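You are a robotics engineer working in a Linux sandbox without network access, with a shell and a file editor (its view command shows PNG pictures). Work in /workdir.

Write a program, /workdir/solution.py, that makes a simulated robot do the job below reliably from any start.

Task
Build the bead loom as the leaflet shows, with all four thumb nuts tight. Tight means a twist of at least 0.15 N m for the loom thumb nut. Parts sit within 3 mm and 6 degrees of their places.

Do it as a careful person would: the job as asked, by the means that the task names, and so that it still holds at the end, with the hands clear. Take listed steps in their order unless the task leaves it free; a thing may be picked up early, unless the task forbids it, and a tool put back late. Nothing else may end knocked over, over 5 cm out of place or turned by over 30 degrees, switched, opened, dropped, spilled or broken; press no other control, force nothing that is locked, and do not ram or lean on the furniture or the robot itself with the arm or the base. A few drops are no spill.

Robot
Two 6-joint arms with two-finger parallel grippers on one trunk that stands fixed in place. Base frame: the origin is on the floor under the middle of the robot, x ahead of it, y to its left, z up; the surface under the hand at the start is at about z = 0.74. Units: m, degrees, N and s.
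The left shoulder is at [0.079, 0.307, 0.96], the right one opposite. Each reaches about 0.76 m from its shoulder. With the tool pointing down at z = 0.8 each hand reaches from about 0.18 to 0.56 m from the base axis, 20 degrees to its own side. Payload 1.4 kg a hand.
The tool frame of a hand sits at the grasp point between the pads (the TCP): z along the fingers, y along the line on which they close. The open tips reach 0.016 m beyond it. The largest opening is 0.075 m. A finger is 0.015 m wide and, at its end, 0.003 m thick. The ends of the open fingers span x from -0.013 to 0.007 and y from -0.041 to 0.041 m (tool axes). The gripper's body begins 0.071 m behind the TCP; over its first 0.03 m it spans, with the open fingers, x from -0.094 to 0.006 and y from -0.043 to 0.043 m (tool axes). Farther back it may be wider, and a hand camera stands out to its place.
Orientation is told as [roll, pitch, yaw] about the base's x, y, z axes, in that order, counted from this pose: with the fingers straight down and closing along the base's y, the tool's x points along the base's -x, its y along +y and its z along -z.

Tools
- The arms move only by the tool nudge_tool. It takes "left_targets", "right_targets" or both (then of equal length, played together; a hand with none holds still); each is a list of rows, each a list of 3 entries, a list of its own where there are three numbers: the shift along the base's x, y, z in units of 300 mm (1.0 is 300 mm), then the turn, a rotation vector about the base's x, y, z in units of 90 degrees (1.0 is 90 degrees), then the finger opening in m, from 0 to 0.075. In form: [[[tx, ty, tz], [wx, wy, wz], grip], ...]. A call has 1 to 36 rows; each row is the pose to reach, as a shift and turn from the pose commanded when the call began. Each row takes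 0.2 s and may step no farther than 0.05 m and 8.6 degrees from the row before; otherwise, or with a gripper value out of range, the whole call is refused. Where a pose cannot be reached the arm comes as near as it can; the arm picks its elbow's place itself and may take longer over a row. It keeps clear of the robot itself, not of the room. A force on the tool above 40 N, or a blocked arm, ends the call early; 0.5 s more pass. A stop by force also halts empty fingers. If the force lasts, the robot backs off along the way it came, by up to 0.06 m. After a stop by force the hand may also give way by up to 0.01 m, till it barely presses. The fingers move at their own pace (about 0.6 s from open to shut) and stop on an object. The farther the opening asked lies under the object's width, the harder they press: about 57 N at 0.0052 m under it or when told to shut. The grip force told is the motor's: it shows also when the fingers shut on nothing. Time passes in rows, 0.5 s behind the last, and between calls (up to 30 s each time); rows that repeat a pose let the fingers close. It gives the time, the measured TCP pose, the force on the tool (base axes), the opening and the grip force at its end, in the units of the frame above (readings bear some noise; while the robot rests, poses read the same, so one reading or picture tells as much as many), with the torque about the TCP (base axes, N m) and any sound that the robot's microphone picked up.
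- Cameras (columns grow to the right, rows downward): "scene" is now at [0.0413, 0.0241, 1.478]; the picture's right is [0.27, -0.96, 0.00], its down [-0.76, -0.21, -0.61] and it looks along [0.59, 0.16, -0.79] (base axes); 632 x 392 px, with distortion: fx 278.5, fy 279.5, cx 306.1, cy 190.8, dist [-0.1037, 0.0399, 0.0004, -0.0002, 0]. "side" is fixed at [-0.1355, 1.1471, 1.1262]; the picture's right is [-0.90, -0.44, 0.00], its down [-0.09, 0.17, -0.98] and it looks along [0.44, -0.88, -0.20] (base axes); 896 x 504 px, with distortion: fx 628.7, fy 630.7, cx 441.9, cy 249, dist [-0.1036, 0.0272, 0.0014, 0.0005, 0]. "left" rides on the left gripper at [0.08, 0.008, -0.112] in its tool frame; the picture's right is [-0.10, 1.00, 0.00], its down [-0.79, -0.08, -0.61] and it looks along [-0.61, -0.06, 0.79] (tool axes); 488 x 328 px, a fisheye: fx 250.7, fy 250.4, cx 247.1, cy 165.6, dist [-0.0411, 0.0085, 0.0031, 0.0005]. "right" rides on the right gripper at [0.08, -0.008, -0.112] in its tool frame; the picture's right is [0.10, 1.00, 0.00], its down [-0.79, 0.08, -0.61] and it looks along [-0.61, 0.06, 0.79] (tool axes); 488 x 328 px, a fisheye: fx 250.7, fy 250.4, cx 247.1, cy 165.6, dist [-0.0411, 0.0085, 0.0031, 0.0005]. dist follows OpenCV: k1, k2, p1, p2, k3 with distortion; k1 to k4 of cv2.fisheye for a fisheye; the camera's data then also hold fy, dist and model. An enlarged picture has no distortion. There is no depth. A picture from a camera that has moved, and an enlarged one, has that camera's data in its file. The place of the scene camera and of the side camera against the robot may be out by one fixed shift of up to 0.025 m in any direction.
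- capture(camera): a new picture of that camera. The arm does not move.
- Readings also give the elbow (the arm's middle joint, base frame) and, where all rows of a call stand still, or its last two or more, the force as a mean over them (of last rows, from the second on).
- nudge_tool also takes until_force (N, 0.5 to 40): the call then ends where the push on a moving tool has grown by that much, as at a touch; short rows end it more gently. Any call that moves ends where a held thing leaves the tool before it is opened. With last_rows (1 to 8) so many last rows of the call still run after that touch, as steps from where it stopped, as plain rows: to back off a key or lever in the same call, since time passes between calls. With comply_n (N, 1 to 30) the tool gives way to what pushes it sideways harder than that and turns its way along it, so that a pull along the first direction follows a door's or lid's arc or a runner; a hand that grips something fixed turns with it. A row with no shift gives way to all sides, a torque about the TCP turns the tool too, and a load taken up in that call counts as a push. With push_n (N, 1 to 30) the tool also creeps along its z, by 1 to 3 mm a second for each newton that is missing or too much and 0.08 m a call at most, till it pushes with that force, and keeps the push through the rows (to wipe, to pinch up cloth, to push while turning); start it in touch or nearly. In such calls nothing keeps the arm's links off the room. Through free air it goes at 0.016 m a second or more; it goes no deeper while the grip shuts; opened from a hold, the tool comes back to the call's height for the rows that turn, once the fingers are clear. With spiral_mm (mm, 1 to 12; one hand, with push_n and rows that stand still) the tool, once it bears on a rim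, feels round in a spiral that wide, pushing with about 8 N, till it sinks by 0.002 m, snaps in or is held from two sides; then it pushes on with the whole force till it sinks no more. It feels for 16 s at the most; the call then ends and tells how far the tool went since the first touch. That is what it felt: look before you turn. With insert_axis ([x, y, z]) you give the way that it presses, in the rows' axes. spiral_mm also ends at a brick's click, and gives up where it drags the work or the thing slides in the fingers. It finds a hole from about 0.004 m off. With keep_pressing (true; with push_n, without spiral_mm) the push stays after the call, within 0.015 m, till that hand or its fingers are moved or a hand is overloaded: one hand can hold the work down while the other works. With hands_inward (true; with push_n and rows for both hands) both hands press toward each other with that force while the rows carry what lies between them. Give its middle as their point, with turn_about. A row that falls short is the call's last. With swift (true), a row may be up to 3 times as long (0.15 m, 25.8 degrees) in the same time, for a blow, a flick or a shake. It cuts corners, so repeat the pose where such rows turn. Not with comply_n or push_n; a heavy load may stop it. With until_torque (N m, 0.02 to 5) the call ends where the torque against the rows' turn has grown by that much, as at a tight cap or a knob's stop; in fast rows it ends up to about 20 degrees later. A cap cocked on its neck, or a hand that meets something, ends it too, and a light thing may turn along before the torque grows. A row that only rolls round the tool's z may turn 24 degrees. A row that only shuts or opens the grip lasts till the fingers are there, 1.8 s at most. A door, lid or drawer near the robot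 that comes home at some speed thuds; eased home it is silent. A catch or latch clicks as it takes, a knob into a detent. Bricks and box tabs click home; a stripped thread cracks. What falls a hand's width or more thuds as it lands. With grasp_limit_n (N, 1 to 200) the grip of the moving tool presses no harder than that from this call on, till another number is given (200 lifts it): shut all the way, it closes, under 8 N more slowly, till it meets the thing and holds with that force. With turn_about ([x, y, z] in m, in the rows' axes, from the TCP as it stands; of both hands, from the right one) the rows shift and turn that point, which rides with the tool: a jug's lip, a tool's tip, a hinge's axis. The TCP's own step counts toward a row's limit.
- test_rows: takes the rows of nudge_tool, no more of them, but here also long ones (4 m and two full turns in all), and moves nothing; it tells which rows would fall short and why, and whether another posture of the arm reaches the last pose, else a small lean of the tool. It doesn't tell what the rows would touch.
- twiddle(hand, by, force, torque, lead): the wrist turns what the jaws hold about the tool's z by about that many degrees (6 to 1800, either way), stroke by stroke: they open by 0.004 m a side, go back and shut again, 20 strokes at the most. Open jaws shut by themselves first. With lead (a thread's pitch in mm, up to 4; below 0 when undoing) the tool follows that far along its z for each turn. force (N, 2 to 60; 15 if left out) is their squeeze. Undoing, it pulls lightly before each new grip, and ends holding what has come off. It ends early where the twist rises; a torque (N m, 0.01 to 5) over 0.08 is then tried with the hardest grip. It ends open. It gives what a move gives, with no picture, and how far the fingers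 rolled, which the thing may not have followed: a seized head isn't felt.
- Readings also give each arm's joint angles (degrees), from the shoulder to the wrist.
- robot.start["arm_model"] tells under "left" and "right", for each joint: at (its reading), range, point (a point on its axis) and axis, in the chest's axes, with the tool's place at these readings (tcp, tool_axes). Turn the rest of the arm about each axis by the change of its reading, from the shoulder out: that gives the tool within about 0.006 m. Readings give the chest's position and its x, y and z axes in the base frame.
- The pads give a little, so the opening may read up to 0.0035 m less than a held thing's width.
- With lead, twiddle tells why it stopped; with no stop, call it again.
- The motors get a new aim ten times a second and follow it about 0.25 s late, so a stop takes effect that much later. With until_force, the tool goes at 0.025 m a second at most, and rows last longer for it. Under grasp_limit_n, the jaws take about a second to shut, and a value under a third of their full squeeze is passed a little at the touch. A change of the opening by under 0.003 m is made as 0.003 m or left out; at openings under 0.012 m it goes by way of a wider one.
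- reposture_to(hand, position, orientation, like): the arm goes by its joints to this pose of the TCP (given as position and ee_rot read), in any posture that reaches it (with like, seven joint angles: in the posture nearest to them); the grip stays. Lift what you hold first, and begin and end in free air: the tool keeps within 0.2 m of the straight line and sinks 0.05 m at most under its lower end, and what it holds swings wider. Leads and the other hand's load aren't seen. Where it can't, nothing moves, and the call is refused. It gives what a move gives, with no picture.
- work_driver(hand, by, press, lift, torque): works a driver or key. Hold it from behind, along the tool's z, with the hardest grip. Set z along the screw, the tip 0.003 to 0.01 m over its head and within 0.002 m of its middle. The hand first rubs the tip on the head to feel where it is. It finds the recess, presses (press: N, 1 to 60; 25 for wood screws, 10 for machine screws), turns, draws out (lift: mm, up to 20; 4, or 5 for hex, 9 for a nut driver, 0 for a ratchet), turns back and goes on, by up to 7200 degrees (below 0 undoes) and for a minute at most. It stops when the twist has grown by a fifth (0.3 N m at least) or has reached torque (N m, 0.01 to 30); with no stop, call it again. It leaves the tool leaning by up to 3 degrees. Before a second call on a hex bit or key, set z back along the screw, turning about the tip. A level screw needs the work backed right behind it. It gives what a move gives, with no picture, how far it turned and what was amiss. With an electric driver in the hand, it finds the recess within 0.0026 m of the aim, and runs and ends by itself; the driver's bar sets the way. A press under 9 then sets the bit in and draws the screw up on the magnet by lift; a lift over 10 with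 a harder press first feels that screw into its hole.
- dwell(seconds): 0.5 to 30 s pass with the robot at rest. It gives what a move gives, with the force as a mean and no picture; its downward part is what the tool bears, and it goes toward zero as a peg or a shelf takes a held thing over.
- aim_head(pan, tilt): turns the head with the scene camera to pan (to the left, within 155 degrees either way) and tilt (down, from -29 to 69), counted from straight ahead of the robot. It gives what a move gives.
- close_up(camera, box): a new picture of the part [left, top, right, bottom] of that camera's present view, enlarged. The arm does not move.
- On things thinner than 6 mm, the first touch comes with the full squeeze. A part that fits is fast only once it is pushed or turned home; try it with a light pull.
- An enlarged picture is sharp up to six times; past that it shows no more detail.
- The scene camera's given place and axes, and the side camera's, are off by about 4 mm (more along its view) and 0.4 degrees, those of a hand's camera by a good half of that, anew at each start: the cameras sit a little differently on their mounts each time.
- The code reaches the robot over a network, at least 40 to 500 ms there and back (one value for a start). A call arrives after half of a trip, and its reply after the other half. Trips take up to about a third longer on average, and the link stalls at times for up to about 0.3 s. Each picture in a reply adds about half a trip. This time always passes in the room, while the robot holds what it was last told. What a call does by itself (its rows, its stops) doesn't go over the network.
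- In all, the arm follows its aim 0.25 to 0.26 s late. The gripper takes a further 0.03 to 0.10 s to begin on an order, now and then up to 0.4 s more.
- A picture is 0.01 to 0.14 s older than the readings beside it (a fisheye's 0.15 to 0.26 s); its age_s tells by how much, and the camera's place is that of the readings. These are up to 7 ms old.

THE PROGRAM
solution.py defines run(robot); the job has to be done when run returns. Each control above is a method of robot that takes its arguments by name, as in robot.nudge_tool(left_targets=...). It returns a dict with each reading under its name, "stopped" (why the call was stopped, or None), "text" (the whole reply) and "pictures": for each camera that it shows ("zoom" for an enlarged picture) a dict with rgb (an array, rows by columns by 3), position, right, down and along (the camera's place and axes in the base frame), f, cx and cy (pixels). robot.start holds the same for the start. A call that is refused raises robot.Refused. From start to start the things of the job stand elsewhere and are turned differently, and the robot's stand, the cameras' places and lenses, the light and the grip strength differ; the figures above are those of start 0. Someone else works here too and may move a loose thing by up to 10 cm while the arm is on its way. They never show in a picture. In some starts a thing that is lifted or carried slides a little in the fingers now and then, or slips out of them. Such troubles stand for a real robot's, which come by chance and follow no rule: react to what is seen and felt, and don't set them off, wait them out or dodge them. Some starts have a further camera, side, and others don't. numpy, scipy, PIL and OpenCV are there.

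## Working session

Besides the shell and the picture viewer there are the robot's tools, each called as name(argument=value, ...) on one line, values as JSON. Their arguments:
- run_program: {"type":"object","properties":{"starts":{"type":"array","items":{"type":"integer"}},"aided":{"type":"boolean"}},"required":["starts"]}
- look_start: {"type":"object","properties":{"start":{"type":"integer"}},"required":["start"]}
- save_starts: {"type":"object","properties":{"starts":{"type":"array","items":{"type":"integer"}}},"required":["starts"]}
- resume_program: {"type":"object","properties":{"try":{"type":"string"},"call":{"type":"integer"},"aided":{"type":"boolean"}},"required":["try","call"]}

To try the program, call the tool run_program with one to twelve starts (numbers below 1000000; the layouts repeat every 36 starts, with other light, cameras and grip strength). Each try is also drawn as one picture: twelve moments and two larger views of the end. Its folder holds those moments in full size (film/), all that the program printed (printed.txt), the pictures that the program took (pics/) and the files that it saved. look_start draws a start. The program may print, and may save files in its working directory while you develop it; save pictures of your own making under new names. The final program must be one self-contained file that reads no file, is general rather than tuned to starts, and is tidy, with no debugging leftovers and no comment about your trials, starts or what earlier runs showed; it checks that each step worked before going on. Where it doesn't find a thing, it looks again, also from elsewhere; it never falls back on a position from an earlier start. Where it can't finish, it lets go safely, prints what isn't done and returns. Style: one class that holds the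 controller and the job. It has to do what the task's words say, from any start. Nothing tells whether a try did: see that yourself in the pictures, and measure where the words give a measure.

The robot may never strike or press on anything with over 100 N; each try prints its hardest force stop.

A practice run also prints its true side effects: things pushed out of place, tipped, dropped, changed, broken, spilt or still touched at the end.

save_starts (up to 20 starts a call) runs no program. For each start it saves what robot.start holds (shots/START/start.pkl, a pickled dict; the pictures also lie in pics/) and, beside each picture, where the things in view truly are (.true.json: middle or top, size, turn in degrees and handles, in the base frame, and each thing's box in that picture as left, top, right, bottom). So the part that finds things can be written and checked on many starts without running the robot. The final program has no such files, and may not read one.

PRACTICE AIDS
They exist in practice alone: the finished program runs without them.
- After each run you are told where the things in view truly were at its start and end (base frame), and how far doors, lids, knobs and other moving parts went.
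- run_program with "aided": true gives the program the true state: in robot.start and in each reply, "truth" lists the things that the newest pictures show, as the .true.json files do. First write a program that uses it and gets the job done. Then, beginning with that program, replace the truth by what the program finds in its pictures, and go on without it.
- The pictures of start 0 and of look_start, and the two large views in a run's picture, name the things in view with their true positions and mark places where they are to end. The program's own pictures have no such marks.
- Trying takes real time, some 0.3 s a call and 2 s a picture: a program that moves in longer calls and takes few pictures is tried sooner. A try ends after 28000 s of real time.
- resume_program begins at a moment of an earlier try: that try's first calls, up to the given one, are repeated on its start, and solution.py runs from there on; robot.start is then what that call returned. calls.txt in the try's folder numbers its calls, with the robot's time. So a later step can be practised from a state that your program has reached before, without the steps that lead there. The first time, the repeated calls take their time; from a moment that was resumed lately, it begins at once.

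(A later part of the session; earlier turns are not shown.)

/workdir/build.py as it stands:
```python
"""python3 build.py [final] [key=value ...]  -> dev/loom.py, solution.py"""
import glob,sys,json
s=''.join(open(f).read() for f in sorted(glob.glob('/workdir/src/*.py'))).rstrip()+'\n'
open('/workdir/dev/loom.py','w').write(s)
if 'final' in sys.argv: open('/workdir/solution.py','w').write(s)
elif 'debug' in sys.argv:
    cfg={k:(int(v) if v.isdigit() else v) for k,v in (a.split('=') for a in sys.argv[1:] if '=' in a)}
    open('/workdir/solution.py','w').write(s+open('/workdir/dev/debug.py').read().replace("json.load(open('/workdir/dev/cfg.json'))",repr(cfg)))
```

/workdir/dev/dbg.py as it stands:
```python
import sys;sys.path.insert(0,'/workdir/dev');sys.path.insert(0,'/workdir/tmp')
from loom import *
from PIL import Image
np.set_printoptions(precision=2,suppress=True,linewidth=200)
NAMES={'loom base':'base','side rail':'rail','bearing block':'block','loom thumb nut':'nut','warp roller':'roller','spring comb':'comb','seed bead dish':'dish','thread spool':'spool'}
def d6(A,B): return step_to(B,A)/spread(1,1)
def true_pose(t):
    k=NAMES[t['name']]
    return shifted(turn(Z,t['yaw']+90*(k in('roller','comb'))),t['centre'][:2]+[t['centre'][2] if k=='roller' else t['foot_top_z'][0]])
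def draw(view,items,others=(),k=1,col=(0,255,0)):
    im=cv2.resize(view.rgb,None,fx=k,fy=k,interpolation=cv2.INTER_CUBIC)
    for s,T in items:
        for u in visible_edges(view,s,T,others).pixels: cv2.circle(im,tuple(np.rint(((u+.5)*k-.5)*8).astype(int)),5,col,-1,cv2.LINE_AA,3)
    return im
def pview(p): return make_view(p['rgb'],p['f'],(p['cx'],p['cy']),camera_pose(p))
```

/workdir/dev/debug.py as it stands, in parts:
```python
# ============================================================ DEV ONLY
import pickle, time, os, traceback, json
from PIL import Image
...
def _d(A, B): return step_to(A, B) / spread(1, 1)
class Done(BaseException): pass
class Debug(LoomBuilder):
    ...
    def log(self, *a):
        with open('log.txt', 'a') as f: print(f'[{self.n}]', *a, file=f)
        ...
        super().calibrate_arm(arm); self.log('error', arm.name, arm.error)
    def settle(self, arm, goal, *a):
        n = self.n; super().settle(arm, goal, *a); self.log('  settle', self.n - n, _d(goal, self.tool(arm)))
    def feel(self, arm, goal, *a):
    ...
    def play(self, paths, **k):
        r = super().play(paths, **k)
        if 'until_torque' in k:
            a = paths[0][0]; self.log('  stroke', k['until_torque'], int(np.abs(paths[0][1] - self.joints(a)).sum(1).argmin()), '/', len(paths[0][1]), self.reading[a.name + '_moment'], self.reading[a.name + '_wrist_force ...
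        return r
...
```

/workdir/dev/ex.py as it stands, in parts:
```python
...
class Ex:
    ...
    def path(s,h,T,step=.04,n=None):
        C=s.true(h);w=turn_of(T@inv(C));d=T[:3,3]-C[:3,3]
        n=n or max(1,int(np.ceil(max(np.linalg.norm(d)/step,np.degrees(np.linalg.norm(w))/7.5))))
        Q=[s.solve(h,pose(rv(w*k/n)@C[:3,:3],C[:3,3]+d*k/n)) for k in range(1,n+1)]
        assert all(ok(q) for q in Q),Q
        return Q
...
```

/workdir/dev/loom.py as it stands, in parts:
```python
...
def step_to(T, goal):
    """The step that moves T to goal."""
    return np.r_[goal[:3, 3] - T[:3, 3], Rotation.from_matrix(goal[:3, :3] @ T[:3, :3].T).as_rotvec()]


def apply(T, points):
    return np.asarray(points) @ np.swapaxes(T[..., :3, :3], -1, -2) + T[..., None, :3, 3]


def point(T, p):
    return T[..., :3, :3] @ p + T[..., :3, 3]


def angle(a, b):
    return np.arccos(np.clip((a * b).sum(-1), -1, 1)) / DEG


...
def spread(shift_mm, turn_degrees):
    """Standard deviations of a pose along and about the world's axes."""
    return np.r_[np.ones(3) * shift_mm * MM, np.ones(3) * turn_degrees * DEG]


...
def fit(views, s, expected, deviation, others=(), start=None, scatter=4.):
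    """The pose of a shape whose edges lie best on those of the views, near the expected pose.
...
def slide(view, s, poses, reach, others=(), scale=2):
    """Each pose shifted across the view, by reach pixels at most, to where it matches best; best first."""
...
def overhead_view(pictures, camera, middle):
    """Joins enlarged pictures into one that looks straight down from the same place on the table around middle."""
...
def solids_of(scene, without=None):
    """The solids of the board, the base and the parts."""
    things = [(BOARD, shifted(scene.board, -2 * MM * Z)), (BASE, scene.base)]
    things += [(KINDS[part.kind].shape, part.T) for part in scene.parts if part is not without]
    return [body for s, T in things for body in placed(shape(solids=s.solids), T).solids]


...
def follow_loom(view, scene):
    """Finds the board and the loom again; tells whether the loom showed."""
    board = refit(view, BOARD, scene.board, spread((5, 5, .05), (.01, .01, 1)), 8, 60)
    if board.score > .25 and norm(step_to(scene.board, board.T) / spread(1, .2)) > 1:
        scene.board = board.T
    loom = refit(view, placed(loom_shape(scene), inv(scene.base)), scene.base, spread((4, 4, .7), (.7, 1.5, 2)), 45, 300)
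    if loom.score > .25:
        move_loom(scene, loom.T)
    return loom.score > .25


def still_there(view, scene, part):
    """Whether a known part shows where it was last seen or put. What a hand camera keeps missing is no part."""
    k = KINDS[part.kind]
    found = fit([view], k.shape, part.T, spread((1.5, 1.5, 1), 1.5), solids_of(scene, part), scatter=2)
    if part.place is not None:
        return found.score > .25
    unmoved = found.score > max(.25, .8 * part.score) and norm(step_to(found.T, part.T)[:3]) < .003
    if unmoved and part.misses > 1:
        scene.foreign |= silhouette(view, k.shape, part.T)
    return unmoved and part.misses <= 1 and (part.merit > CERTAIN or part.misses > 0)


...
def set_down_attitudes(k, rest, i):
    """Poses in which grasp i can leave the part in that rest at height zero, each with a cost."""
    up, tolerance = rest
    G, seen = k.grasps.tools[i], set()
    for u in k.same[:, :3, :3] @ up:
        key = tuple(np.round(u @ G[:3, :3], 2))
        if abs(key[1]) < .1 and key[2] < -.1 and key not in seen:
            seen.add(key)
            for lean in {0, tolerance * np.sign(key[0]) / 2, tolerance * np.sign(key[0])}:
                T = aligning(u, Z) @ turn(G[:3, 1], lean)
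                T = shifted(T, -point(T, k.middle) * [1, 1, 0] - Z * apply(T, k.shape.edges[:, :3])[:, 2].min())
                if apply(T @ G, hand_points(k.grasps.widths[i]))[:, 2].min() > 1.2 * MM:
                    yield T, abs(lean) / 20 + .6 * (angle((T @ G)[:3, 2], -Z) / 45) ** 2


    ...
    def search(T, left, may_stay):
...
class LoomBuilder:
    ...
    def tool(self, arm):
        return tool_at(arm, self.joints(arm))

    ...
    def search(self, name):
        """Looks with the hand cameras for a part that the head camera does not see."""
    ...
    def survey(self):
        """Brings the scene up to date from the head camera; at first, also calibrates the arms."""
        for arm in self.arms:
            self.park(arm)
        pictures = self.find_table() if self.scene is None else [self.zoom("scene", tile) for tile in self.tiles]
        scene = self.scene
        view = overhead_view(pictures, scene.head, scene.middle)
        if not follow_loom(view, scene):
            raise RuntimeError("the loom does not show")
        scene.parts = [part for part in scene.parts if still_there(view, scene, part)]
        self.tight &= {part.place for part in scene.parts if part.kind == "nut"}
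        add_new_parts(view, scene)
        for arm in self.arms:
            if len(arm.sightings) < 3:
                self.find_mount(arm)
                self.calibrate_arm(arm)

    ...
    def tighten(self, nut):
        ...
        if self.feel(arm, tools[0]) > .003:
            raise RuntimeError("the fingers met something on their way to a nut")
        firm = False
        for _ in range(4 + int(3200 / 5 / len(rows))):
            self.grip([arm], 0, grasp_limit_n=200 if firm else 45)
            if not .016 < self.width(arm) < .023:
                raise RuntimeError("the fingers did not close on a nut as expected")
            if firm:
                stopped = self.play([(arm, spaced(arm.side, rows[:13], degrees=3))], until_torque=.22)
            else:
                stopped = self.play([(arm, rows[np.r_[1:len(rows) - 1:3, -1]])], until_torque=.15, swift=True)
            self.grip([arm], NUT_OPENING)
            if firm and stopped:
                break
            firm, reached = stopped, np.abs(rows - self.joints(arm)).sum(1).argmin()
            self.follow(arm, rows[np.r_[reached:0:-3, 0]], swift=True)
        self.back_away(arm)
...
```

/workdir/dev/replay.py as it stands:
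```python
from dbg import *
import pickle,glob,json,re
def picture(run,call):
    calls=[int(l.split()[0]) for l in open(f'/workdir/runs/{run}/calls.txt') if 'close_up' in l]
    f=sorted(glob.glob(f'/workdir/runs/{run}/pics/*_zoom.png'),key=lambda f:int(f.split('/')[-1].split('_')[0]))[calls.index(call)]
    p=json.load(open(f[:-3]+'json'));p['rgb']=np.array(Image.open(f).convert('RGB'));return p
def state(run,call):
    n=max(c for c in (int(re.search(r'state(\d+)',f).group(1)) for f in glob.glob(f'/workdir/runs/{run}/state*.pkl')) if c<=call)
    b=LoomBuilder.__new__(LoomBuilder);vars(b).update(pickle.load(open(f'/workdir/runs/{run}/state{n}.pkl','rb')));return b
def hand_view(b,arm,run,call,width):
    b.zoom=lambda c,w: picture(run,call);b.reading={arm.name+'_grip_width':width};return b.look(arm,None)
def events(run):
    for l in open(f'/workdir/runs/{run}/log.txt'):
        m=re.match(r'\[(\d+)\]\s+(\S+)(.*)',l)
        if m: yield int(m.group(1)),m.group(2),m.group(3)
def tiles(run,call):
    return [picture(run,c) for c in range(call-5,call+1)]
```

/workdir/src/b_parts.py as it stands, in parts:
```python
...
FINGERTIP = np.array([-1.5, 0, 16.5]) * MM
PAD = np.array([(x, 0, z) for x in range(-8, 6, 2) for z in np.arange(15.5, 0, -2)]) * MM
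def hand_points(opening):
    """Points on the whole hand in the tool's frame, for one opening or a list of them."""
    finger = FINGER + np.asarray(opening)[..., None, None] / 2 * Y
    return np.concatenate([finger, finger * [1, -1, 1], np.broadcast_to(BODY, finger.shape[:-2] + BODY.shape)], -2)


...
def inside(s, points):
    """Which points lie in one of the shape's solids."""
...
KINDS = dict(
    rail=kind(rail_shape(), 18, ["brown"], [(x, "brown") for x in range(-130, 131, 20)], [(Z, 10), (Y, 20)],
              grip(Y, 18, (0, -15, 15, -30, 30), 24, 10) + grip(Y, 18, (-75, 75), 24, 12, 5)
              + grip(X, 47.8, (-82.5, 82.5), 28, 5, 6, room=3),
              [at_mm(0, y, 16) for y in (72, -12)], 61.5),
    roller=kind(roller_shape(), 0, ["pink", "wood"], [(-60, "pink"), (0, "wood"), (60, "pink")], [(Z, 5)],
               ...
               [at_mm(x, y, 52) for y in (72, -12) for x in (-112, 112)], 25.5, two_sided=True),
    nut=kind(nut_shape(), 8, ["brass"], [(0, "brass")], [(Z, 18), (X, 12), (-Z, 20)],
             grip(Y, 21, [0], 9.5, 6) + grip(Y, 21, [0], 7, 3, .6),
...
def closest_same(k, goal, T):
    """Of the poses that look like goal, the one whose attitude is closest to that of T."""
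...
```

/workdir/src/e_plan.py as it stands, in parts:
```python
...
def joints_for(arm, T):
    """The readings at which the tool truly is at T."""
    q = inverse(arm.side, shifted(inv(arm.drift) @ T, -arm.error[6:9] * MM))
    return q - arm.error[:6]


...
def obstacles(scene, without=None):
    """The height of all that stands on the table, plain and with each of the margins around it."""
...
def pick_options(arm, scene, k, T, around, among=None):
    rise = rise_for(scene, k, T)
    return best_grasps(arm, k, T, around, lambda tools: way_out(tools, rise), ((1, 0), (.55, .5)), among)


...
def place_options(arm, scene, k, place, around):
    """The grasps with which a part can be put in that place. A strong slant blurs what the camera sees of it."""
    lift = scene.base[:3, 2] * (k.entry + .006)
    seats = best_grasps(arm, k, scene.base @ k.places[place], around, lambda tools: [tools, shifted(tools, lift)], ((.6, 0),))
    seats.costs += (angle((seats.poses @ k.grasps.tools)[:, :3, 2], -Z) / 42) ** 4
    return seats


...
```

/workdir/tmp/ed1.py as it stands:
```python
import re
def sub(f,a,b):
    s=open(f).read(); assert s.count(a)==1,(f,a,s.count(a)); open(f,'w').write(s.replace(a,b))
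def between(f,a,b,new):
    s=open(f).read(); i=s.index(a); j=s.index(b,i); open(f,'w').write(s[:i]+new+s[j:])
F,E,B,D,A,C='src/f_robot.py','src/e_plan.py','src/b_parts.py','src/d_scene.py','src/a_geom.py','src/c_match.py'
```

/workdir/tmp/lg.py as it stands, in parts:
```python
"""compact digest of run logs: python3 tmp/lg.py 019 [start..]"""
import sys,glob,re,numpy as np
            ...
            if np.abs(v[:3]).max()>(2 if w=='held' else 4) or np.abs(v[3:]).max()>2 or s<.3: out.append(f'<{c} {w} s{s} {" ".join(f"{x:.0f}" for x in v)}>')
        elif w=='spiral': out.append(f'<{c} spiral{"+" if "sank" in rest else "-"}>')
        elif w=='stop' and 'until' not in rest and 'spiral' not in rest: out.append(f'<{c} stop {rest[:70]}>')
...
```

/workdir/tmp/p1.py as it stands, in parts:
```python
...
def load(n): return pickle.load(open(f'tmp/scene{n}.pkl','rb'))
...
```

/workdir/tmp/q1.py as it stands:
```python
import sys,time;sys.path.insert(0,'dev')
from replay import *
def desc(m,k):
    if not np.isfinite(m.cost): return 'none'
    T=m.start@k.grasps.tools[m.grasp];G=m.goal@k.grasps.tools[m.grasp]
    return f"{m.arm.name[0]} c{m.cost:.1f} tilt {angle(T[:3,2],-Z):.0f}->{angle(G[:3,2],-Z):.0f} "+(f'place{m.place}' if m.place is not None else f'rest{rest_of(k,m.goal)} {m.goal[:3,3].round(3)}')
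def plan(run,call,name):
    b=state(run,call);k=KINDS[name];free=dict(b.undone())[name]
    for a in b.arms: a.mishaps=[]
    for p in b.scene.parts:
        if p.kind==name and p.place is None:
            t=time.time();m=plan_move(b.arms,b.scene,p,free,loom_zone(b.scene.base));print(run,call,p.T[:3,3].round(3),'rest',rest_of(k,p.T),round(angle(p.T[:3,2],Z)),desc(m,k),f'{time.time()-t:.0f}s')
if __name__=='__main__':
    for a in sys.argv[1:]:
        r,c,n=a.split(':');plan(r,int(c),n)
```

```bash
cd /workdir; export OMP_NUM_THREADS=1 OPENBLAS_NUM_THREADS=1; cat > tmp/ed2.py <<'EOF'
exec(open('tmp/ed1.py').read())
sub(E,"for lean in {0, tolerance * np.sign(key[0]) / 2, tolerance * np.sign(key[0])}:","for lean in np.unique(-np.sign(key[0]) * tolerance * np.array([0, .5, 1])):")
sub(B,"[(Z, 18), (X, 12), (-Z, 20)]","[(Z, 22), (X, 12), (-Z, 20)]")
EOF
python3 tmp/ed2.py; python3 build.py; python3 tmp/q1.py 020_start5:860:nut 020_start5:872:nut 020_start3:760:nut 020_start4:693:nut 020_start4:719:nut 020_start8:526:block 019_start2:220:comb
```

```text
020_start5 860 [0.49 0.5  0.75] rest 2 180 l c11.0 tilt 40->50 rest1 [0.47 0.31 0.76] 3s
020_start5 872 [0.47 0.31 0.76] rest 1 90 l c5.9 tilt 15->53 rest0 [0.48 0.3  0.75] 2s
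020_start3 760 [0.38 0.44 0.75] rest 1 90 l c5.1 tilt 35->54 place1 1s
020_start4 693 [0.41 0.47 0.75] rest 2 180 l c10.0 tilt 40->50 rest1 [0.43 0.25 0.76] 5s
020_start4 719 [0.43 0.26 0.76] rest 1 90 l c5.0 tilt 20->48 rest0 [0.44 0.26 0.75] 2s
020_start8 526 [0.67 0.37 0.75] rest 1 90 l c10.9 tilt 25->25 rest1 [0.49 0.3  0.76] 7s
019_start2 220 [ 0.38 -0.27  0.75] rest 0 1 r c0.0 tilt 5->5 place1 0s
019_start2 220 [0.31 0.35 0.75] rest 2 88 l c11.0 tilt 30->60 rest1 [0.45 0.23 0.8 ] 2s
```

```bash
cd /workdir; export OMP_NUM_THREADS=1 OPENBLAS_NUM_THREADS=1; sed -i 's|-Z) / 42) \*\* 4|-Z) / 38) ** 4|' src/e_plan.py; python3 build.py; cat > tmp/q4.py <<'EOF'
from q1 import *
b=state('020_start8',526);k=KINDS['block'];S=b.scene;p=[p for p in S.parts if p.kind=='block' and p.place is None][0]
around=obstacles(S,p);arm=b.arms[0];arm.mishaps=[]
picks=pick_options(arm,S,k,p.T,around);c=picks.costs+k.grasps.costs
print(p.T.round(3))
for i in np.argsort(c)[:8]:
    T=picks.poses[i]@k.grasps.tools[i]
    print(round(picks.costs[i],1),round(k.grasps.costs[i],1),k.grasps.widths[i],picks.openings[i].round(4),round(angle(T[:3,2],-Z)),(point(T,FINGERTIP)*1000).round(1),joints_for(arm,T).round(),inside(k.shape,apply(k.grasps.tools[i],PAD)).sum(),(apply(T,hand_points(.02))[:,2].min()*1000).round(1))
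EOF
python3 tmp/q4.py
```

```text
[[-1.    0.   -0.06  0.67]
 [-0.06 -0.    1.    0.37]
 [ 0.    1.    0.    0.75]
 [ 0.    0.    0.    1.  ]]
0.3 2.0 0.012 0.026 25 [664.1 375.1 754.4] [ 9. 68. 48. 36. -3. -4.] 12 751.2
0.3 2.0 0.012 0.026 25 [664.1 375.1 754.4] [ 9. 68. 48. 36. -3. -4.] 12 751.2
0.2 2.2 0.012 0.026 25 [654.2 374.5 754.4] [ 9. 65. 55. 33. -3. -4.] 12 751.2
0.2 2.2 0.012 0.026 25 [654.2 374.5 754.4] [ 9. 65. 55. 33. -3. -4.] 12 751.2
0.8 2.2 0.012 0.026 25 [674.1 375.7 754.4] [ 9. 72. 39. 40. -3. -4.] 12 751.2
0.8 2.2 0.012 0.026 25 [674.1 375.7 754.4] [ 9. 72. 39. 40. -3. -4.] 12 751.2
0.3 2.8 0.012 0.026 25 [663.5 375.  755.8] [ 9. 68. 48. 36. -3. -4.] 8 752.6
0.3 2.8 0.012 0.026 25 [663.5 375.  755.8] [ 9. 68. 48. 36. -3. -4.] 8 752.6
```

```bash
cd /workdir; export OMP_NUM_THREADS=1 OPENBLAS_NUM_THREADS=1; cat > tmp/q5.py <<'EOF'
import sys;sys.path.insert(0,'dev')
from replay import *
import collections
st=collections.defaultdict(list)
for run in sys.argv[1:]:
    calls=sorted(int(re.search(r'state(\d+)',f).group(1)) for f in glob.glob(f'runs/{run}/state*.pkl'))
    for c in calls[4::3]:
        b=state(run,c);S=b.scene;v=overhead_view(tiles(run,c),S.head,S.middle)
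        for p in S.parts:
            if p.place is None: continue
            k=KINDS[p.kind];o=solids_of(S,p)
            f=fit([v],k.shape,p.T,spread((1.5,1.5,1),1.5),o,scatter=2)
            T=slide(v,k.shape,[p.T],24,o)[0][1];g=fit([v],k.shape,T,spread((1.5,1.5,1),1.5),o,scatter=2)
            st[p.kind].append((f.score,norm(step_to(f.T,p.T)[:3])*1e3,g.gain/max(f.gain,1e-3) if norm(step_to(g.T,p.T)[:3])>.003 else 0,run[-1]+':'+str(c)+':'+str(p.place)))
for n,a in st.items():
    a.sort();print(n,len(a),'lowest',[(round(x[0],2),x[3]) for x in a[:6]],'med',round(a[len(a)//2][0],2),'maxoff',round(max(x[1] for x in a),1),'alt',[(round(x[2],2),x[3]) for x in sorted(a,key=lambda x:-x[2])[:5] if x[2]])
EOF
python3 tmp/q5.py 020_start0 020_start3 020_start4 020_start8 > tmp/o1.txt & python3 tmp/q5.py 020_start1 020_start5 020_start6 020_start7 > tmp/o2.txt; wait; sed 's/np.float64//g' tmp/o1.txt tmp/o2.txt
```

```text
rail 55 lowest [((0.46), '3:567:0'), ((0.46), '3:693:0'), ((0.46), '3:368:0'), ((0.46), '3:814:0'), ((0.46), '3:796:0'), ((0.46), '3:444:0')] med 0.54 maxoff 0.5 alt []
roller 50 lowest [((0.46), '0:666:1'), ((0.47), '0:791:1'), ((0.47), '0:505:1'), ((0.47), '0:666:0'), ((0.47), '3:232:0'), ((0.47), '3:814:0')] med 0.51 maxoff 1.4 alt []
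comb 45 lowest [((0.55), '3:444:1'), ((0.55), '3:567:1'), ((0.55), '3:814:1'), ((0.56), '3:796:1'), ((0.56), '4:319:0'), ((0.56), '3:368:1')] med 0.58 maxoff 0.7 alt []
block 67 lowest [((0.27), '8:492:0'), ((0.28), '8:398:0'), ((0.28), '8:554:0'), ((0.57), '0:791:0'), ((0.57), '0:666:1'), ((0.58), '3:796:0')] med 0.6 maxoff 0.7 alt [((2.56), '8:398:0'), ((2.42), '8:492:0'), ((2.36), '8:554:0')]
nut 31 lowest [((0.6), '0:791:0'), ((0.61), '0:791:1'), ((0.61), '0:666:0'), ((0.61), '3:693:3'), ((0.61), '0:505:1'), ((0.62), '0:666:1')] med 0.62 maxoff 0.5 alt []
dish 1 lowest [((0.66), '0:791:0')] med 0.66 maxoff 0.3 alt []
rail 58 lowest [((0.52), '6:357:1'), ((0.53), '6:616:1'), ((0.53), '6:445:1'), ((0.53), '6:866:1'), ((0.53), '6:277:1'), ((0.53), '1:444:1')] med 0.56 maxoff 0.5 alt []
roller 53 lowest [((0.46), '5:927:0'), ((0.47), '5:749:0'), ((0.47), '5:945:0'), ((0.47), '5:945:1'), ((0.48), '5:582:0'), ((0.48), '1:780:1')] med 0.5 maxoff 1.5 alt []
comb 46 lowest [((0.52), '5:582:1'), ((0.52), '5:749:1'), ((0.52), '5:320:1'), ((0.52), '5:945:1'), ((0.52), '5:927:1'), ((0.52), '5:872:1')] med 0.58 maxoff 0.9 alt []
block 77 lowest [((0.54), '5:945:0'), ((0.54), '5:927:0'), ((0.55), '5:945:2'), ((0.55), '5:927:2'), ((0.55), '5:749:2'), ((0.56), '5:582:3')] med 0.6 maxoff 0.6 alt []
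nut 43 lowest [((0.61), '7:844:2'), ((0.61), '7:720:3'), ((0.61), '5:927:2'), ((0.61), '5:945:2'), ((0.61), '1:614:0'), ((0.61), '1:780:0')] med 0.63 maxoff 0.9 alt []
dish 3 lowest [((0.65), '1:907:0'), ((0.65), '6:866:0'), ((0.68), '7:844:0')] med 0.65 maxoff 0.4 alt []
spool 2 lowest [((0.6), '6:866:0'), ((0.61), '1:907:0')] med 0.61 maxoff 0.7 alt []
```

```bash
cd /workdir; export OMP_NUM_THREADS=1 OPENBLAS_NUM_THREADS=1; cat > tmp/ed2.py <<'EOF'
exec(open('tmp/ed1.py').read())
sub(F,"until_torque=.22","until_torque=.25")
sub(D,'''    """Finds the board and the loom again; tells whether the loom showed."""''','''    """Finds the board and the loom again; gives how clearly the loom showed."""''')
sub(D,"    return loom.score > .25\n","    return loom.score\n")
sub(D,"def still_there(view, scene, part):","def still_there(view, scene, part, clarity):")
sub(D,"        return found.score > .25\n","        return found.score > .68 * clarity\n")
sub(F,"        if not follow_loom(view, scene):\n","        clarity = follow_loom(view, scene)\n        if clarity <= .25:\n")
sub(F,"still_there(view, scene, part)]","still_there(view, scene, part, clarity)]")
G='dev/debug.py'
sub(G,"    def settle(self, arm, goal, *a):\n        n = self.n; super().settle(arm, goal, *a);","    def settle(self, arm, goal, *a, **k):\n        n = self.n; super().settle(arm, goal, *a, **k);")
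sub(G,"        if 'until_torque' in k:\n","""        f = sys._getframe(1)
        if f.f_code.co_name == 'seat':
            L = f.f_locals; a = paths[0][0]; d = (L['height']() - L['entry']) * 1000
            self.log('  dip', L['i'], 'in' if d < -2.2 else 'ON', f'{d:.1f}', ((point(self.tool(a) @ a.load.T, L['k'].middle) - point(L['goal'], L['k'].middle)) * 1000)[:2], self.reading[a.name + '_wrist_force'])
        if 'until_torque' in k:
""")
sub(G,"import pickle, time,","import sys, pickle, time,")
sub(G,"class Done(","""_sits = sits
def sits(k, T, goal):
    r = _sits(k, T, goal)
    with open('log.txt', 'a') as f: print('[0]   sits', r, (point(T, k.middle) - point(goal, k.middle)) * 1000, _d(closest_same(k, goal, T), T)[3:], file=f)
    return r
class Done(""")
sub('tmp/lg.py',"        elif w=='spiral':","""        elif w=='dip':
            if rest.split()[1]=='ON': out[-1]+='x'
        elif w=='sits':
            if 'False' in rest: out[-1]+='!'
        elif w=='spiral':""")
EOF
python3 tmp/ed2.py; python3 build.py debug troubles=7; python3 -c "import solution"; cat > tmp/q6.py <<'EOF'
import sys;sys.path.insert(0,'dev')
from replay import *
for run,c in (('020_start3',567),('020_start0',791),('020_start5',927),('020_start6',866),('020_start8',492)):
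    b=state(run,c);S=b.scene;v=overhead_view(tiles(run,c),S.head,S.middle);print(run,round(follow_loom(v,S),2))
EOF
python3 tmp/q6.py
```

```text
020_start3 0.55
020_start0 0.6
020_start5 0.57
020_start6 0.58
020_start8 0.55
```

```bash
cd /workdir; sed -i 's/> .68 \* clarity/> .62 * clarity/' src/d_scene.py; python3 build.py debug troubles=7
```

```text
(no output)
```

run_program(starts=[3,4,5,8,9,13,16,19])

```text
start 3: the program ran to its end; ended at 2050 s after 1061 calls; force stops 0; side effects: loom nut on the floor; picture: runs/024_start3/film.png
truly, at the start (base frame, m): loom base middle [0.58, 0.021, 0.788], turned 100.0 degrees; side rail middle [0.513, 0.244, 0.772], turned 0.0 degrees; warp roller middle [0.66, 0.42, 0.763], turned -20.0 degrees; spring comb middle [0.441, 0.33, 0.77], turned -38.0 degrees; side rail middle [0.513, -0.18, 0.772], turned 0.0 degrees; warp roller middle [0.672, -0.226, 0.762], turned 89.0 degrees; spring comb middle [0.427, -0.238, 0.77], turned -90.0 degrees; bearing block middle [0.662, 0.293, 0.756], turned 53.0 degrees; bearing block middle [0.524, 0.351, 0.756], turned 18.0 degrees; bearing block middle [0.52, -0.314, 0.756], turned -90.0 degrees; bearing block middle [0.62, -0.315, 0.756], turned -128.0 degrees; thread spool middle [0.408, -0.123, 0.766], turned -90.0 degrees; seed bead dish middle [0.369, 0.19, 0.76], turned 31.0 degrees; loom thumb nut middle [0.409, 0.435, 0.75], turned -4.0 degrees; loom thumb nut middle [0.341, 0.42, 0.747], turned -93.0 degrees; loom thumb nut middle [0.403, -0.308, 0.757], turned 0.0 degrees
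truly, at the end (base frame, m): loom base middle [0.461, 0.002, 0.788], turned 89.0 degrees; side rail middle [0.473, 0.002, 0.788], turned -91.0 degrees; warp roller middle [0.43, -0.109, 0.789], turned -91.0 degrees; spring comb middle [0.431, 0.054, 0.798], turned -91.0 degrees; side rail middle [0.389, 0.003, 0.788], turned 89.0 degrees; warp roller middle [0.435, 0.114, 0.789], turned 89.0 degrees; spring comb middle [0.43, -0.05, 0.798], turned -91.0 degrees; bearing block middle [0.387, -0.109, 0.808], turned 88.0 degrees; bearing block middle [0.475, 0.114, 0.808], turned -91.0 degrees; bearing block middle [0.471, -0.11, 0.808], turned -91.0 degrees; bearing block middle [0.391, 0.115, 0.808], turned -91.0 degrees; thread spool middle [0.46, -0.408, 0.756], turned -166.0 degrees; seed bead dish middle [0.369, 0.19, 0.76], turned 31.0 degrees; loom thumb nut middle [0.391, 0.097, 0.821], turned 174.0 degrees; loom thumb nut middle [0.475, 0.096, 0.821], turned -26.0 degrees; loom thumb nut middle [0.471, -0.092, 0.821], turned -23.0 degrees
Setback: the rail does not go into its place
Setback: the nut left the fingers
Setback: the nut does not go into its place
Setback: no loose nut shows
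Setback: no loose nut shows
Setback: no loose nut shows
Setback: the nut does not lie as it was seen

start 4: the program ran to its end; ended at 1358 s after 797 calls; force stops 0; side effects: none; picture: runs/024_start4/film.png
truly, at the start (base frame, m): loom base middle [0.513, -0.018, 0.788], turned -90.0 degrees; side rail middle [0.473, 0.209, 0.772], turned -179.0 degrees; warp roller middle [0.528, 0.252, 0.764], turned -90.0 degrees; spring comb middle [0.377, 0.252, 0.77], turned -90.0 degrees; side rail middle [0.419, -0.227, 0.772], turned -176.0 degrees; warp roller middle [0.603, -0.274, 0.764], turned -177.0 degrees; spring comb middle [0.377, -0.288, 0.77], turned -90.0 degrees; bearing block middle [0.617, 0.301, 0.755], turned -23.0 degrees; bearing block middle [0.511, 0.37, 0.756], turned 64.0 degrees; bearing block middle [0.47, -0.364, 0.756], turned -90.0 degrees; bearing block middle [0.604, -0.368, 0.756], turned 7.0 degrees; thread spool middle [0.358, -0.173, 0.766], turned -90.0 degrees; seed bead dish middle [0.282, 0.163, 0.75], turned -166.0 degrees; loom thumb nut middle [0.399, 0.38, 0.75], turned -18.0 degrees; loom thumb nut middle [0.315, 0.327, 0.757], turned 129.0 degrees; loom thumb nut middle [0.353, -0.358, 0.757], turned 0.0 degrees
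truly, at the end (base frame, m): loom base middle [0.41, 0.033, 0.788], turned -89.0 degrees; side rail middle [0.482, 0.034, 0.788], turned 91.0 degrees; warp roller middle [0.44, 0.145, 0.789], turned -89.0 degrees; spring comb middle [0.44, 0.085, 0.798], turned -89.0 degrees; side rail middle [0.398, 0.033, 0.788], turned -89.0 degrees; warp roller middle [0.44, -0.079, 0.789], turned -89.0 degrees; spring comb middle [0.441, -0.019, 0.798], turned -89.0 degrees; bearing block middle [0.396, 0.144, 0.808], turned -89.0 degrees; bearing block middle [0.481, 0.146, 0.808], turned -89.0 degrees; bearing block middle [0.483, -0.078, 0.808], turned -89.0 degrees; bearing block middle [0.399, -0.08, 0.808], turned 91.0 degrees; thread spool middle [0.349, 0.072, 0.782], turned 91.0 degrees; seed bead dish middle [0.351, -0.005, 0.776], turned 45.0 degrees; loom thumb nut middle [0.397, 0.126, 0.821], turned 87.0 degrees; loom thumb nut middle [0.481, 0.128, 0.821], turned 104.0 degrees; loom thumb nut middle [0.399, -0.062, 0.821], turned 40.0 degrees
The loom is built and its four nuts are tight.

start 5: the program ran to its end; ended at 2530 s after 1416 calls; force stops 0; side effects: none; picture: runs/024_start5/film.png
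truly, at the start (base frame, m): loom base middle [0.661, 0.074, 0.787], turned 92.0 degrees; side rail middle [0.563, 0.294, 0.772], turned 0.0 degrees; warp roller middle [0.717, 0.424, 0.763], turned -90.0 degrees; spring comb middle [0.477, 0.352, 0.77], turned -90.0 degrees; side rail middle [0.563, -0.13, 0.772], turned 0.0 degrees; warp roller middle [0.689, -0.176, 0.763], turned -83.0 degrees; spring comb middle [0.477, -0.188, 0.77], turned -90.0 degrees; bearing block middle [0.652, 0.506, 0.746], turned -173.0 degrees; bearing block middle [0.572, 0.514, 0.746], turned -31.0 degrees; bearing block middle [0.566, -0.255, 0.756], turned -145.0 degrees; bearing block middle [0.701, -0.248, 0.756], turned 72.0 degrees; thread spool middle [0.461, -0.026, 0.766], turned 122.0 degrees; seed bead dish middle [0.461, 0.202, 0.76], turned -90.0 degrees; loom thumb nut middle [0.481, 0.504, 0.747], turned 58.0 degrees; loom thumb nut middle [0.381, 0.306, 0.747], turned -94.0 degrees; loom thumb nut middle [0.453, -0.258, 0.757], turned 0.0 degrees
truly, at the end (base frame, m): loom base middle [0.456, 0.067, 0.787], turned 90.0 degrees; side rail middle [0.467, 0.067, 0.787], turned -90.0 degrees; warp roller middle [0.424, 0.179, 0.787], turned -90.0 degrees; spring comb middle [0.425, 0.118, 0.796], turned -89.0 degrees; side rail middle [0.384, 0.066, 0.786], turned 90.0 degrees; warp roller middle [0.425, -0.046, 0.787], turned -90.0 degrees; spring comb middle [0.426, 0.015, 0.796], turned -89.0 degrees; bearing block middle [0.384, -0.046, 0.805], turned 90.0 degrees; bearing block middle [0.466, 0.178, 0.807], turned -89.0 degrees; bearing block middle [0.468, -0.045, 0.807], turned -90.0 degrees; bearing block middle [0.383, 0.178, 0.805], turned 91.0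 degrees; thread spool middle [0.516, 0.027, 0.782], turned 106.0 degrees; seed bead dish middle [0.516, 0.103, 0.776], turned 165.0 degrees; loom thumb nut middle [0.382, 0.16, 0.818], turned 143.0 degrees; loom thumb nut middle [0.466, 0.161, 0.82], turned -118.0 degrees; loom thumb nut middle [0.384, -0.028, 0.818], turned 25.0 degrees
Setback: the roller does not lie as it was seen
Setback: the block does not go into its place
Setback: the nut does not go into its place
Setback: the nut does not go into its place
Setback: the nut does not go into its place
Setback: the nut does not go into its place
The loom is built and its four nuts are tight.

start 8: the program ran to its end; ended at 1871 s after 1048 calls; force stops 0; side effects: none; picture: runs/024_start8/film.png
truly, at the start (base frame, m): loom base middle [0.613, -0.018, 0.788], turned -90.0 degrees; side rail middle [0.563, 0.194, 0.772], turned 0.0 degrees; warp roller middle [0.628, 0.252, 0.764], turned -90.0 degrees; spring comb middle [0.511, 0.317, 0.77], turned -58.0 degrees; side rail middle [0.533, -0.237, 0.772], turned -174.0 degrees; warp roller middle [0.628, -0.288, 0.764], turned -90.0 degrees; spring comb middle [0.477, -0.288, 0.77], turned -90.0 degrees; bearing block middle [0.733, 0.223, 0.746], turned 83.0 degrees; bearing block middle [0.65, 0.385, 0.749], turned -177.0 degrees; bearing block middle [0.57, -0.364, 0.756], turned -90.0 degrees; bearing block middle [0.718, -0.364, 0.755], turned 164.0 degrees; thread spool middle [0.478, -0.146, 0.766], turned 96.0 degrees; seed bead dish middle [0.461, 0.102, 0.76], turned -90.0 degrees; loom thumb nut middle [0.402, 0.117, 0.747], turned -36.0 degrees; loom thumb nut middle [0.384, 0.34, 0.747], turned 100.0 degrees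; loom thumb nut middle [0.453, -0.358, 0.757], turned 0.0 degrees
truly, at the end (base frame, m): loom base middle [0.437, 0.009, 0.787], turned -90.0 degrees; side rail middle [0.509, 0.01, 0.789], turned -90.0 degrees; warp roller middle [0.467, 0.121, 0.788], turned -90.0 degrees; spring comb middle [0.465, 0.061, 0.797], turned -89.0 degrees; side rail middle [0.424, 0.009, 0.787], turned -90.0 degrees; warp roller middle [0.465, -0.103, 0.788], turned -89.0 degrees; spring comb middle [0.465, -0.043, 0.797], turned -90.0 degrees; bearing block middle [0.508, 0.121, 0.808], turned 91.0 degrees; bearing block middle [0.424, 0.121, 0.806], turned 91.0 degrees; bearing block middle [0.509, -0.103, 0.808], turned -89.0 degrees; bearing block middle [0.425, -0.103, 0.806], turned -92.0 degrees; thread spool middle [0.377, 0.048, 0.779], turned 6.0 degrees; seed bead dish middle [0.377, -0.028, 0.773], turned -75.0 degrees; loom thumb nut middle [0.507, 0.103, 0.821], turned 119.0 degrees; loom thumb nut middle [0.423, 0.103, 0.819], turned 60.0 degrees; loom thumb nut middle [0.424, -0.085, 0.819], turned 20.0 degrees
Setback: the comb does not go into its place
The loom is built and its four nuts are tight.

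start 9: the program ran to its end; ended at 676 s after 424 calls; force stops 14, the hardest at 40 N; side effects: none; picture: runs/024_start9/film.png
truly, at the start (base frame, m): loom base middle [0.563, 0.032, 0.788], turned -90.0 degrees; side rail middle [0.513, 0.244, 0.772], turned 0.0 degrees; warp roller middle [0.578, 0.302, 0.764], turned -90.0 degrees; spring comb middle [0.336, 0.269, 0.76], turned 166.0 degrees; side rail middle [0.513, -0.18, 0.772], turned 0.0 degrees; warp roller middle [0.641, -0.237, 0.763], turned 96.0 degrees; spring comb middle [0.427, -0.238, 0.77], turned -90.0 degrees; bearing block middle [0.516, 0.458, 0.746], turned -42.0 degrees; bearing block middle [0.599, 0.433, 0.75], turned 1.0 degrees; bearing block middle [0.557, -0.304, 0.756], turned 95.0 degrees; bearing block middle [0.61, -0.327, 0.756], turned -67.0 degrees; thread spool middle [0.408, -0.123, 0.766], turned -90.0 degrees; seed bead dish middle [0.357, 0.162, 0.758], turned -27.0 degrees; loom thumb nut middle [0.418, 0.19, 0.757], turned 169.0 degrees; loom thumb nut middle [0.451, 0.433, 0.747], turned 97.0 degrees; loom thumb nut middle [0.403, -0.308, 0.757], turned 0.0 degrees
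truly, at the end (base frame, m): loom base middle [0.434, -0.005, 0.788], turned -90.0 degrees; side rail middle [0.506, -0.005, 0.788], turned -90.0 degrees; warp roller middle [0.466, 0.107, 0.789], turned -90.0 degrees; spring comb middle [0.464, 0.047, 0.798], turned 90.0 degrees; side rail middle [0.422, -0.005, 0.788], turned 90.0 degrees; warp roller middle [0.466, -0.117, 0.789], turned 90.0 degrees; spring comb middle [0.463, -0.057, 0.798], turned -89.0 degrees; bearing block middle [0.506, 0.107, 0.808], turned -89.0 degrees; bearing block middle [0.604, 0.431, 0.75], turned -2.0 degrees; bearing block middle [0.507, -0.117, 0.808], turned -90.0 degrees; bearing block middle [0.422, -0.117, 0.808], turned -90.0 degrees; thread spool middle [0.436, -0.404, 0.756], turned -16.0 degrees; seed bead dish middle [0.432, 0.355, 0.76], turned 66.0 degrees; loom thumb nut middle [0.418, 0.19, 0.757], turned 169.0 degrees; loom thumb nut middle [0.451, 0.433, 0.747], turned 97.0 degrees; loom thumb nut middle [0.403, -0.308, 0.757], turned 0.0 degrees
ow 4 (left hand): the force on the tool passed its limit at 40 N (the readings are from after the stop); the commanded pose is now the measured one
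Setback: a move was stopped: stopped in row 5 (left hand): the force on the tool passed its limit at 40 N (the readings are from after the stop); the commanded pose is now the measured one
Setback: a move was stopped: stopped in row 5 (left hand): the force on the tool passed its limit at 40 N (the readings are from after the stop); the commanded pose is now the measured one
Setback: a move was stopped: stopped in row 5 (left hand): the force on the tool passed its limit at 40 N (the readings are from after the stop); the commanded pose is now the measured one
Setback: a move was stopped: stopped in row 5 (left hand): the force on the tool passed its limit at 40 N (the readings are from after the stop); the commanded pose is now the measured one
Setback: a move was stopped: stopped in row 5 (left hand): the force on the tool passed its limit at 40 N (the readings are from after the stop); the commanded pose is now the measured one
Setback: a move was stopped: stopped in row 5 (left hand): the force on the tool passed its limit at 40 N (the readings are from after the stop); the commanded pose is now the measured one
Setback: a move was stopped: stopped in row 5 (left hand): the force on the tool passed its limit at 40 N (the readings are from after the stop); the commanded pose is now the measured one
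Setback: a move was stopped: stopped in row 5 (left hand): the force on the tool passed its limit at 40 N (the readings are from after the stop); the commanded pose is now the measured one
Setback: the block does not lie as it was seen
Setback: a move was stopped: stopped in row 5 (left hand): the force on the tool passed its limit at 40 N (the readings are from after the stop); the commanded pose is now the measured one
Setback: a move was stopped: stopped in row 5 (left hand): the force on the tool passed its limit at 40 N (the readings are from after the stop); the commanded pose is now the measured one
Setback: a move was stopped: stopped in row 5 (left hand): the force on the tool passed its limit at 40 N (the readings are from after the stop); the commanded pose is now the measured one
Setback: a move was stopped: stopped in row 5 (left hand): the force on the tool passed its limit at 40 N (the readings are from after the stop); the commanded pose is now the measured one
Not done: blocks, nuts, dish, spool.

start 13: the program ran to its end; ended at 1688 s after 866 calls; force stops 0; side effects: none; picture: runs/024_start13/film.png
truly, at the start (base frame, m): loom base middle [0.513, 0.032, 0.788], turned -90.0 degrees; side rail middle [0.463, 0.244, 0.772], turned 0.0 degrees; warp roller middle [0.632, 0.309, 0.761], turned -26.0 degrees; spring comb middle [0.319, 0.403, 0.77], turned 21.0 degrees; side rail middle [0.463, -0.18, 0.772], turned 0.0 degrees; warp roller middle [0.528, -0.238, 0.764], turned -90.0 degrees; spring comb middle [0.377, -0.238, 0.77], turned -90.0 degrees; bearing block middle [0.579, 0.44, 0.752], turned 64.0 degrees; bearing block middle [0.502, 0.288, 0.756], turned -146.0 degrees; bearing block middle [0.47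, -0.314, 0.756], turned -90.0 degrees; bearing block middle [0.615, -0.29, 0.755], turned -3.0 degrees; thread spool middle [0.358, -0.123, 0.766], turned -90.0 degrees; seed bead dish middle [0.303, 0.183, 0.757], turned -174.0 degrees; loom thumb nut middle [0.387, 0.444, 0.747], turned -39.0 degrees; loom thumb nut middle [0.394, 0.137, 0.757], turned -91.0 degrees; loom thumb nut middle [0.353, -0.308, 0.757], turned 0.0 degrees
truly, at the end (base frame, m): loom base middle [0.419, 0.006, 0.788], turned -91.0 degrees; side rail middle [0.491, 0.005, 0.788], turned -91.0 degrees; warp roller middle [0.453, 0.117, 0.789], turned -91.0 degrees; spring comb middle [0.451, 0.058, 0.798], turned 89.0 degrees; side rail middle [0.407, 0.007, 0.788], turned 89.0 degrees; warp roller middle [0.447, -0.106, 0.789], turned -91.0 degrees; spring comb middle [0.449, -0.046, 0.798], turned -91.0 degrees; bearing block middle [0.409, 0.119, 0.808], turned -91.0 degrees; bearing block middle [0.493, 0.117, 0.808], turned 88.0 degrees; bearing block middle [0.489, -0.107, 0.808], turned -91.0 degrees; bearing block middle [0.406, -0.105, 0.808], turned 89.0 degrees; thread spool middle [0.36, 0.048, 0.782], turned 14.0 degrees; seed bead dish middle [0.359, -0.029, 0.776], turned 33.0 degrees; loom thumb nut middle [0.409, 0.101, 0.821], turned -156.0 degrees; loom thumb nut middle [0.493, 0.099, 0.821], turned 125.0 degrees; loom thumb nut middle [0.405, -0.087, 0.821], turned 39.0 degrees
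The loom is built and its four nuts are tight.

start 16: the program ran to its end; ended at 1497 s after 884 calls; force stops 0; side effects: none; picture: runs/024_start16/film.png
truly, at the start (base frame, m): loom base middle [0.513, -0.018, 0.788], turned -90.0 degrees; side rail middle [0.463, 0.194, 0.772], turned 0.0 degrees; warp roller middle [0.528, 0.252, 0.764], turned -90.0 degrees; spring comb middle [0.36, 0.402, 0.76], turned -75.0 degrees; side rail middle [0.463, -0.23, 0.772], turned 0.0 degrees; warp roller middle [0.612, -0.302, 0.763], turned 88.0 degrees; spring comb middle [0.377, -0.288, 0.77], turned -90.0 degrees; bearing block middle [0.628, 0.33, 0.752], turned -151.0 degrees; bearing block middle [0.535, 0.307, 0.756], turned 81.0 degrees; bearing block middle [0.501, -0.291, 0.756], turned 51.0 degrees; bearing block middle [0.632, -0.374, 0.749], turned 99.0 degrees; thread spool middle [0.363, -0.141, 0.766], turned -53.0 degrees; seed bead dish middle [0.306, 0.13, 0.758], turned 164.0 degrees; loom thumb nut middle [0.365, 0.156, 0.757], turned -8.0 degrees; loom thumb nut middle [0.288, 0.196, 0.747], turned 0.0 degrees; loom thumb nut middle [0.353, -0.358, 0.757], turned 0.0 degrees
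truly, at the end (base frame, m): loom base middle [0.434, -0.027, 0.788], turned -90.0 degrees; side rail middle [0.422, -0.027, 0.788], turned -90.0 degrees; warp roller middle [0.465, 0.084, 0.789], turned -90.0 degrees; spring comb middle [0.464, 0.025, 0.798], turned -91.0 degrees; side rail middle [0.506, -0.027, 0.788], turned 90.0 degrees; warp roller middle [0.464, -0.139, 0.789], turned 90.0 degrees; spring comb middle [0.463, -0.079, 0.798], turned -91.0 degrees; bearing block middle [0.423, 0.085, 0.808], turned 89.0 degrees; bearing block middle [0.506, 0.084, 0.808], turned -91.0 degrees; bearing block middle [0.505, -0.139, 0.808], turned 89.0 degrees; bearing block middle [0.422, -0.139, 0.808], turned 90.0 degrees; thread spool middle [0.374, 0.013, 0.782], turned 22.0 degrees; seed bead dish middle [0.374, -0.063, 0.776], turned -74.0 degrees; loom thumb nut middle [0.506, 0.067, 0.821], turned -52.0 degrees; loom thumb nut middle [0.422, 0.067, 0.821], turned 16.0 degrees; loom thumb nut middle [0.506, -0.121, 0.821], turned -40.0 degrees
Setback: the fingers did not close on the block as expected
Setback: the block left the fingers
The loom is built and its four nuts are tight.

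start 19: the program ran to its end; ended at 1383 s after 763 calls; force stops 0; side effects: none; picture: runs/024_start19/film.png
truly, at the start (base frame, m): loom base middle [0.513, 0.032, 0.788], turned -90.0 degrees; side rail middle [0.463, 0.244, 0.772], turned 0.0 degrees; warp roller middle [0.528, 0.302, 0.764], turned -90.0 degrees; spring comb middle [0.285, 0.344, 0.76], turned 176.0 degrees; side rail middle [0.504, -0.177, 0.772], turned -1.0 degrees; warp roller middle [0.573, -0.312, 0.763], turned -176.0 degrees; spring comb middle [0.377, -0.238, 0.77], turned -90.0 degrees; bearing block middle [0.477, 0.356, 0.756], turned 129.0 degrees; bearing block middle [0.619, 0.397, 0.754], turned 115.0 degrees; bearing block middle [0.47, -0.314, 0.756], turned -90.0 degrees; bearing block middle [0.63, -0.303, 0.749], turned -95.0 degrees; thread spool middle [0.358, -0.123, 0.766], turned -90.0 degrees; seed bead dish middle [0.318, 0.458, 0.75], turned -21.0 degrees; loom thumb nut middle [0.304, 0.181, 0.749], turned 32.0 degrees; loom thumb nut middle [0.39, 0.414, 0.757], turned -135.0 degrees; loom thumb nut middle [0.353, -0.308, 0.757], turned 0.0 degrees
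truly, at the end (base frame, m): loom base middle [0.43, 0.018, 0.788], turned -88.0 degrees; side rail middle [0.502, 0.021, 0.788], turned -87.0 degrees; warp roller middle [0.455, 0.132, 0.789], turned -87.0 degrees; spring comb middle [0.458, 0.072, 0.798], turned 93.0 degrees; side rail middle [0.418, 0.018, 0.788], turned 93.0 degrees; warp roller middle [0.466, -0.092, 0.789], turned -87.0 degrees; spring comb middle [0.463, -0.032, 0.798], turned -87.0 degrees; bearing block middle [0.497, 0.133, 0.808], turned 93.0 degrees; bearing block middle [0.414, 0.13, 0.808], turned 93.0 degrees; bearing block middle [0.507, -0.091, 0.808], turned -87.0 degrees; bearing block middle [0.423, -0.095, 0.808], turned 93.0 degrees; thread spool middle [0.433, -0.407, 0.756], turned -30.0 degrees; seed bead dish middle [0.318, 0.458, 0.75], turned -21.0 degrees; loom thumb nut middle [0.304, 0.181, 0.749], turned 32.0 degrees; loom thumb nut middle [0.498, 0.115, 0.821], turned 47.0 degrees; loom thumb nut middle [0.506, -0.073, 0.821], turned 33.0 degrees
Setback: the fingers met something on their way to the nut
Setback: the fingers met something on their way to the nut
Setback: the fingers met something on their way to the nut
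Setback: the fingers met something on their way to the nut
Setback: the nut does not lie as it was seen
Setback: the nut does not lie as it was seen
Setback: the nut does not lie as it was seen
```

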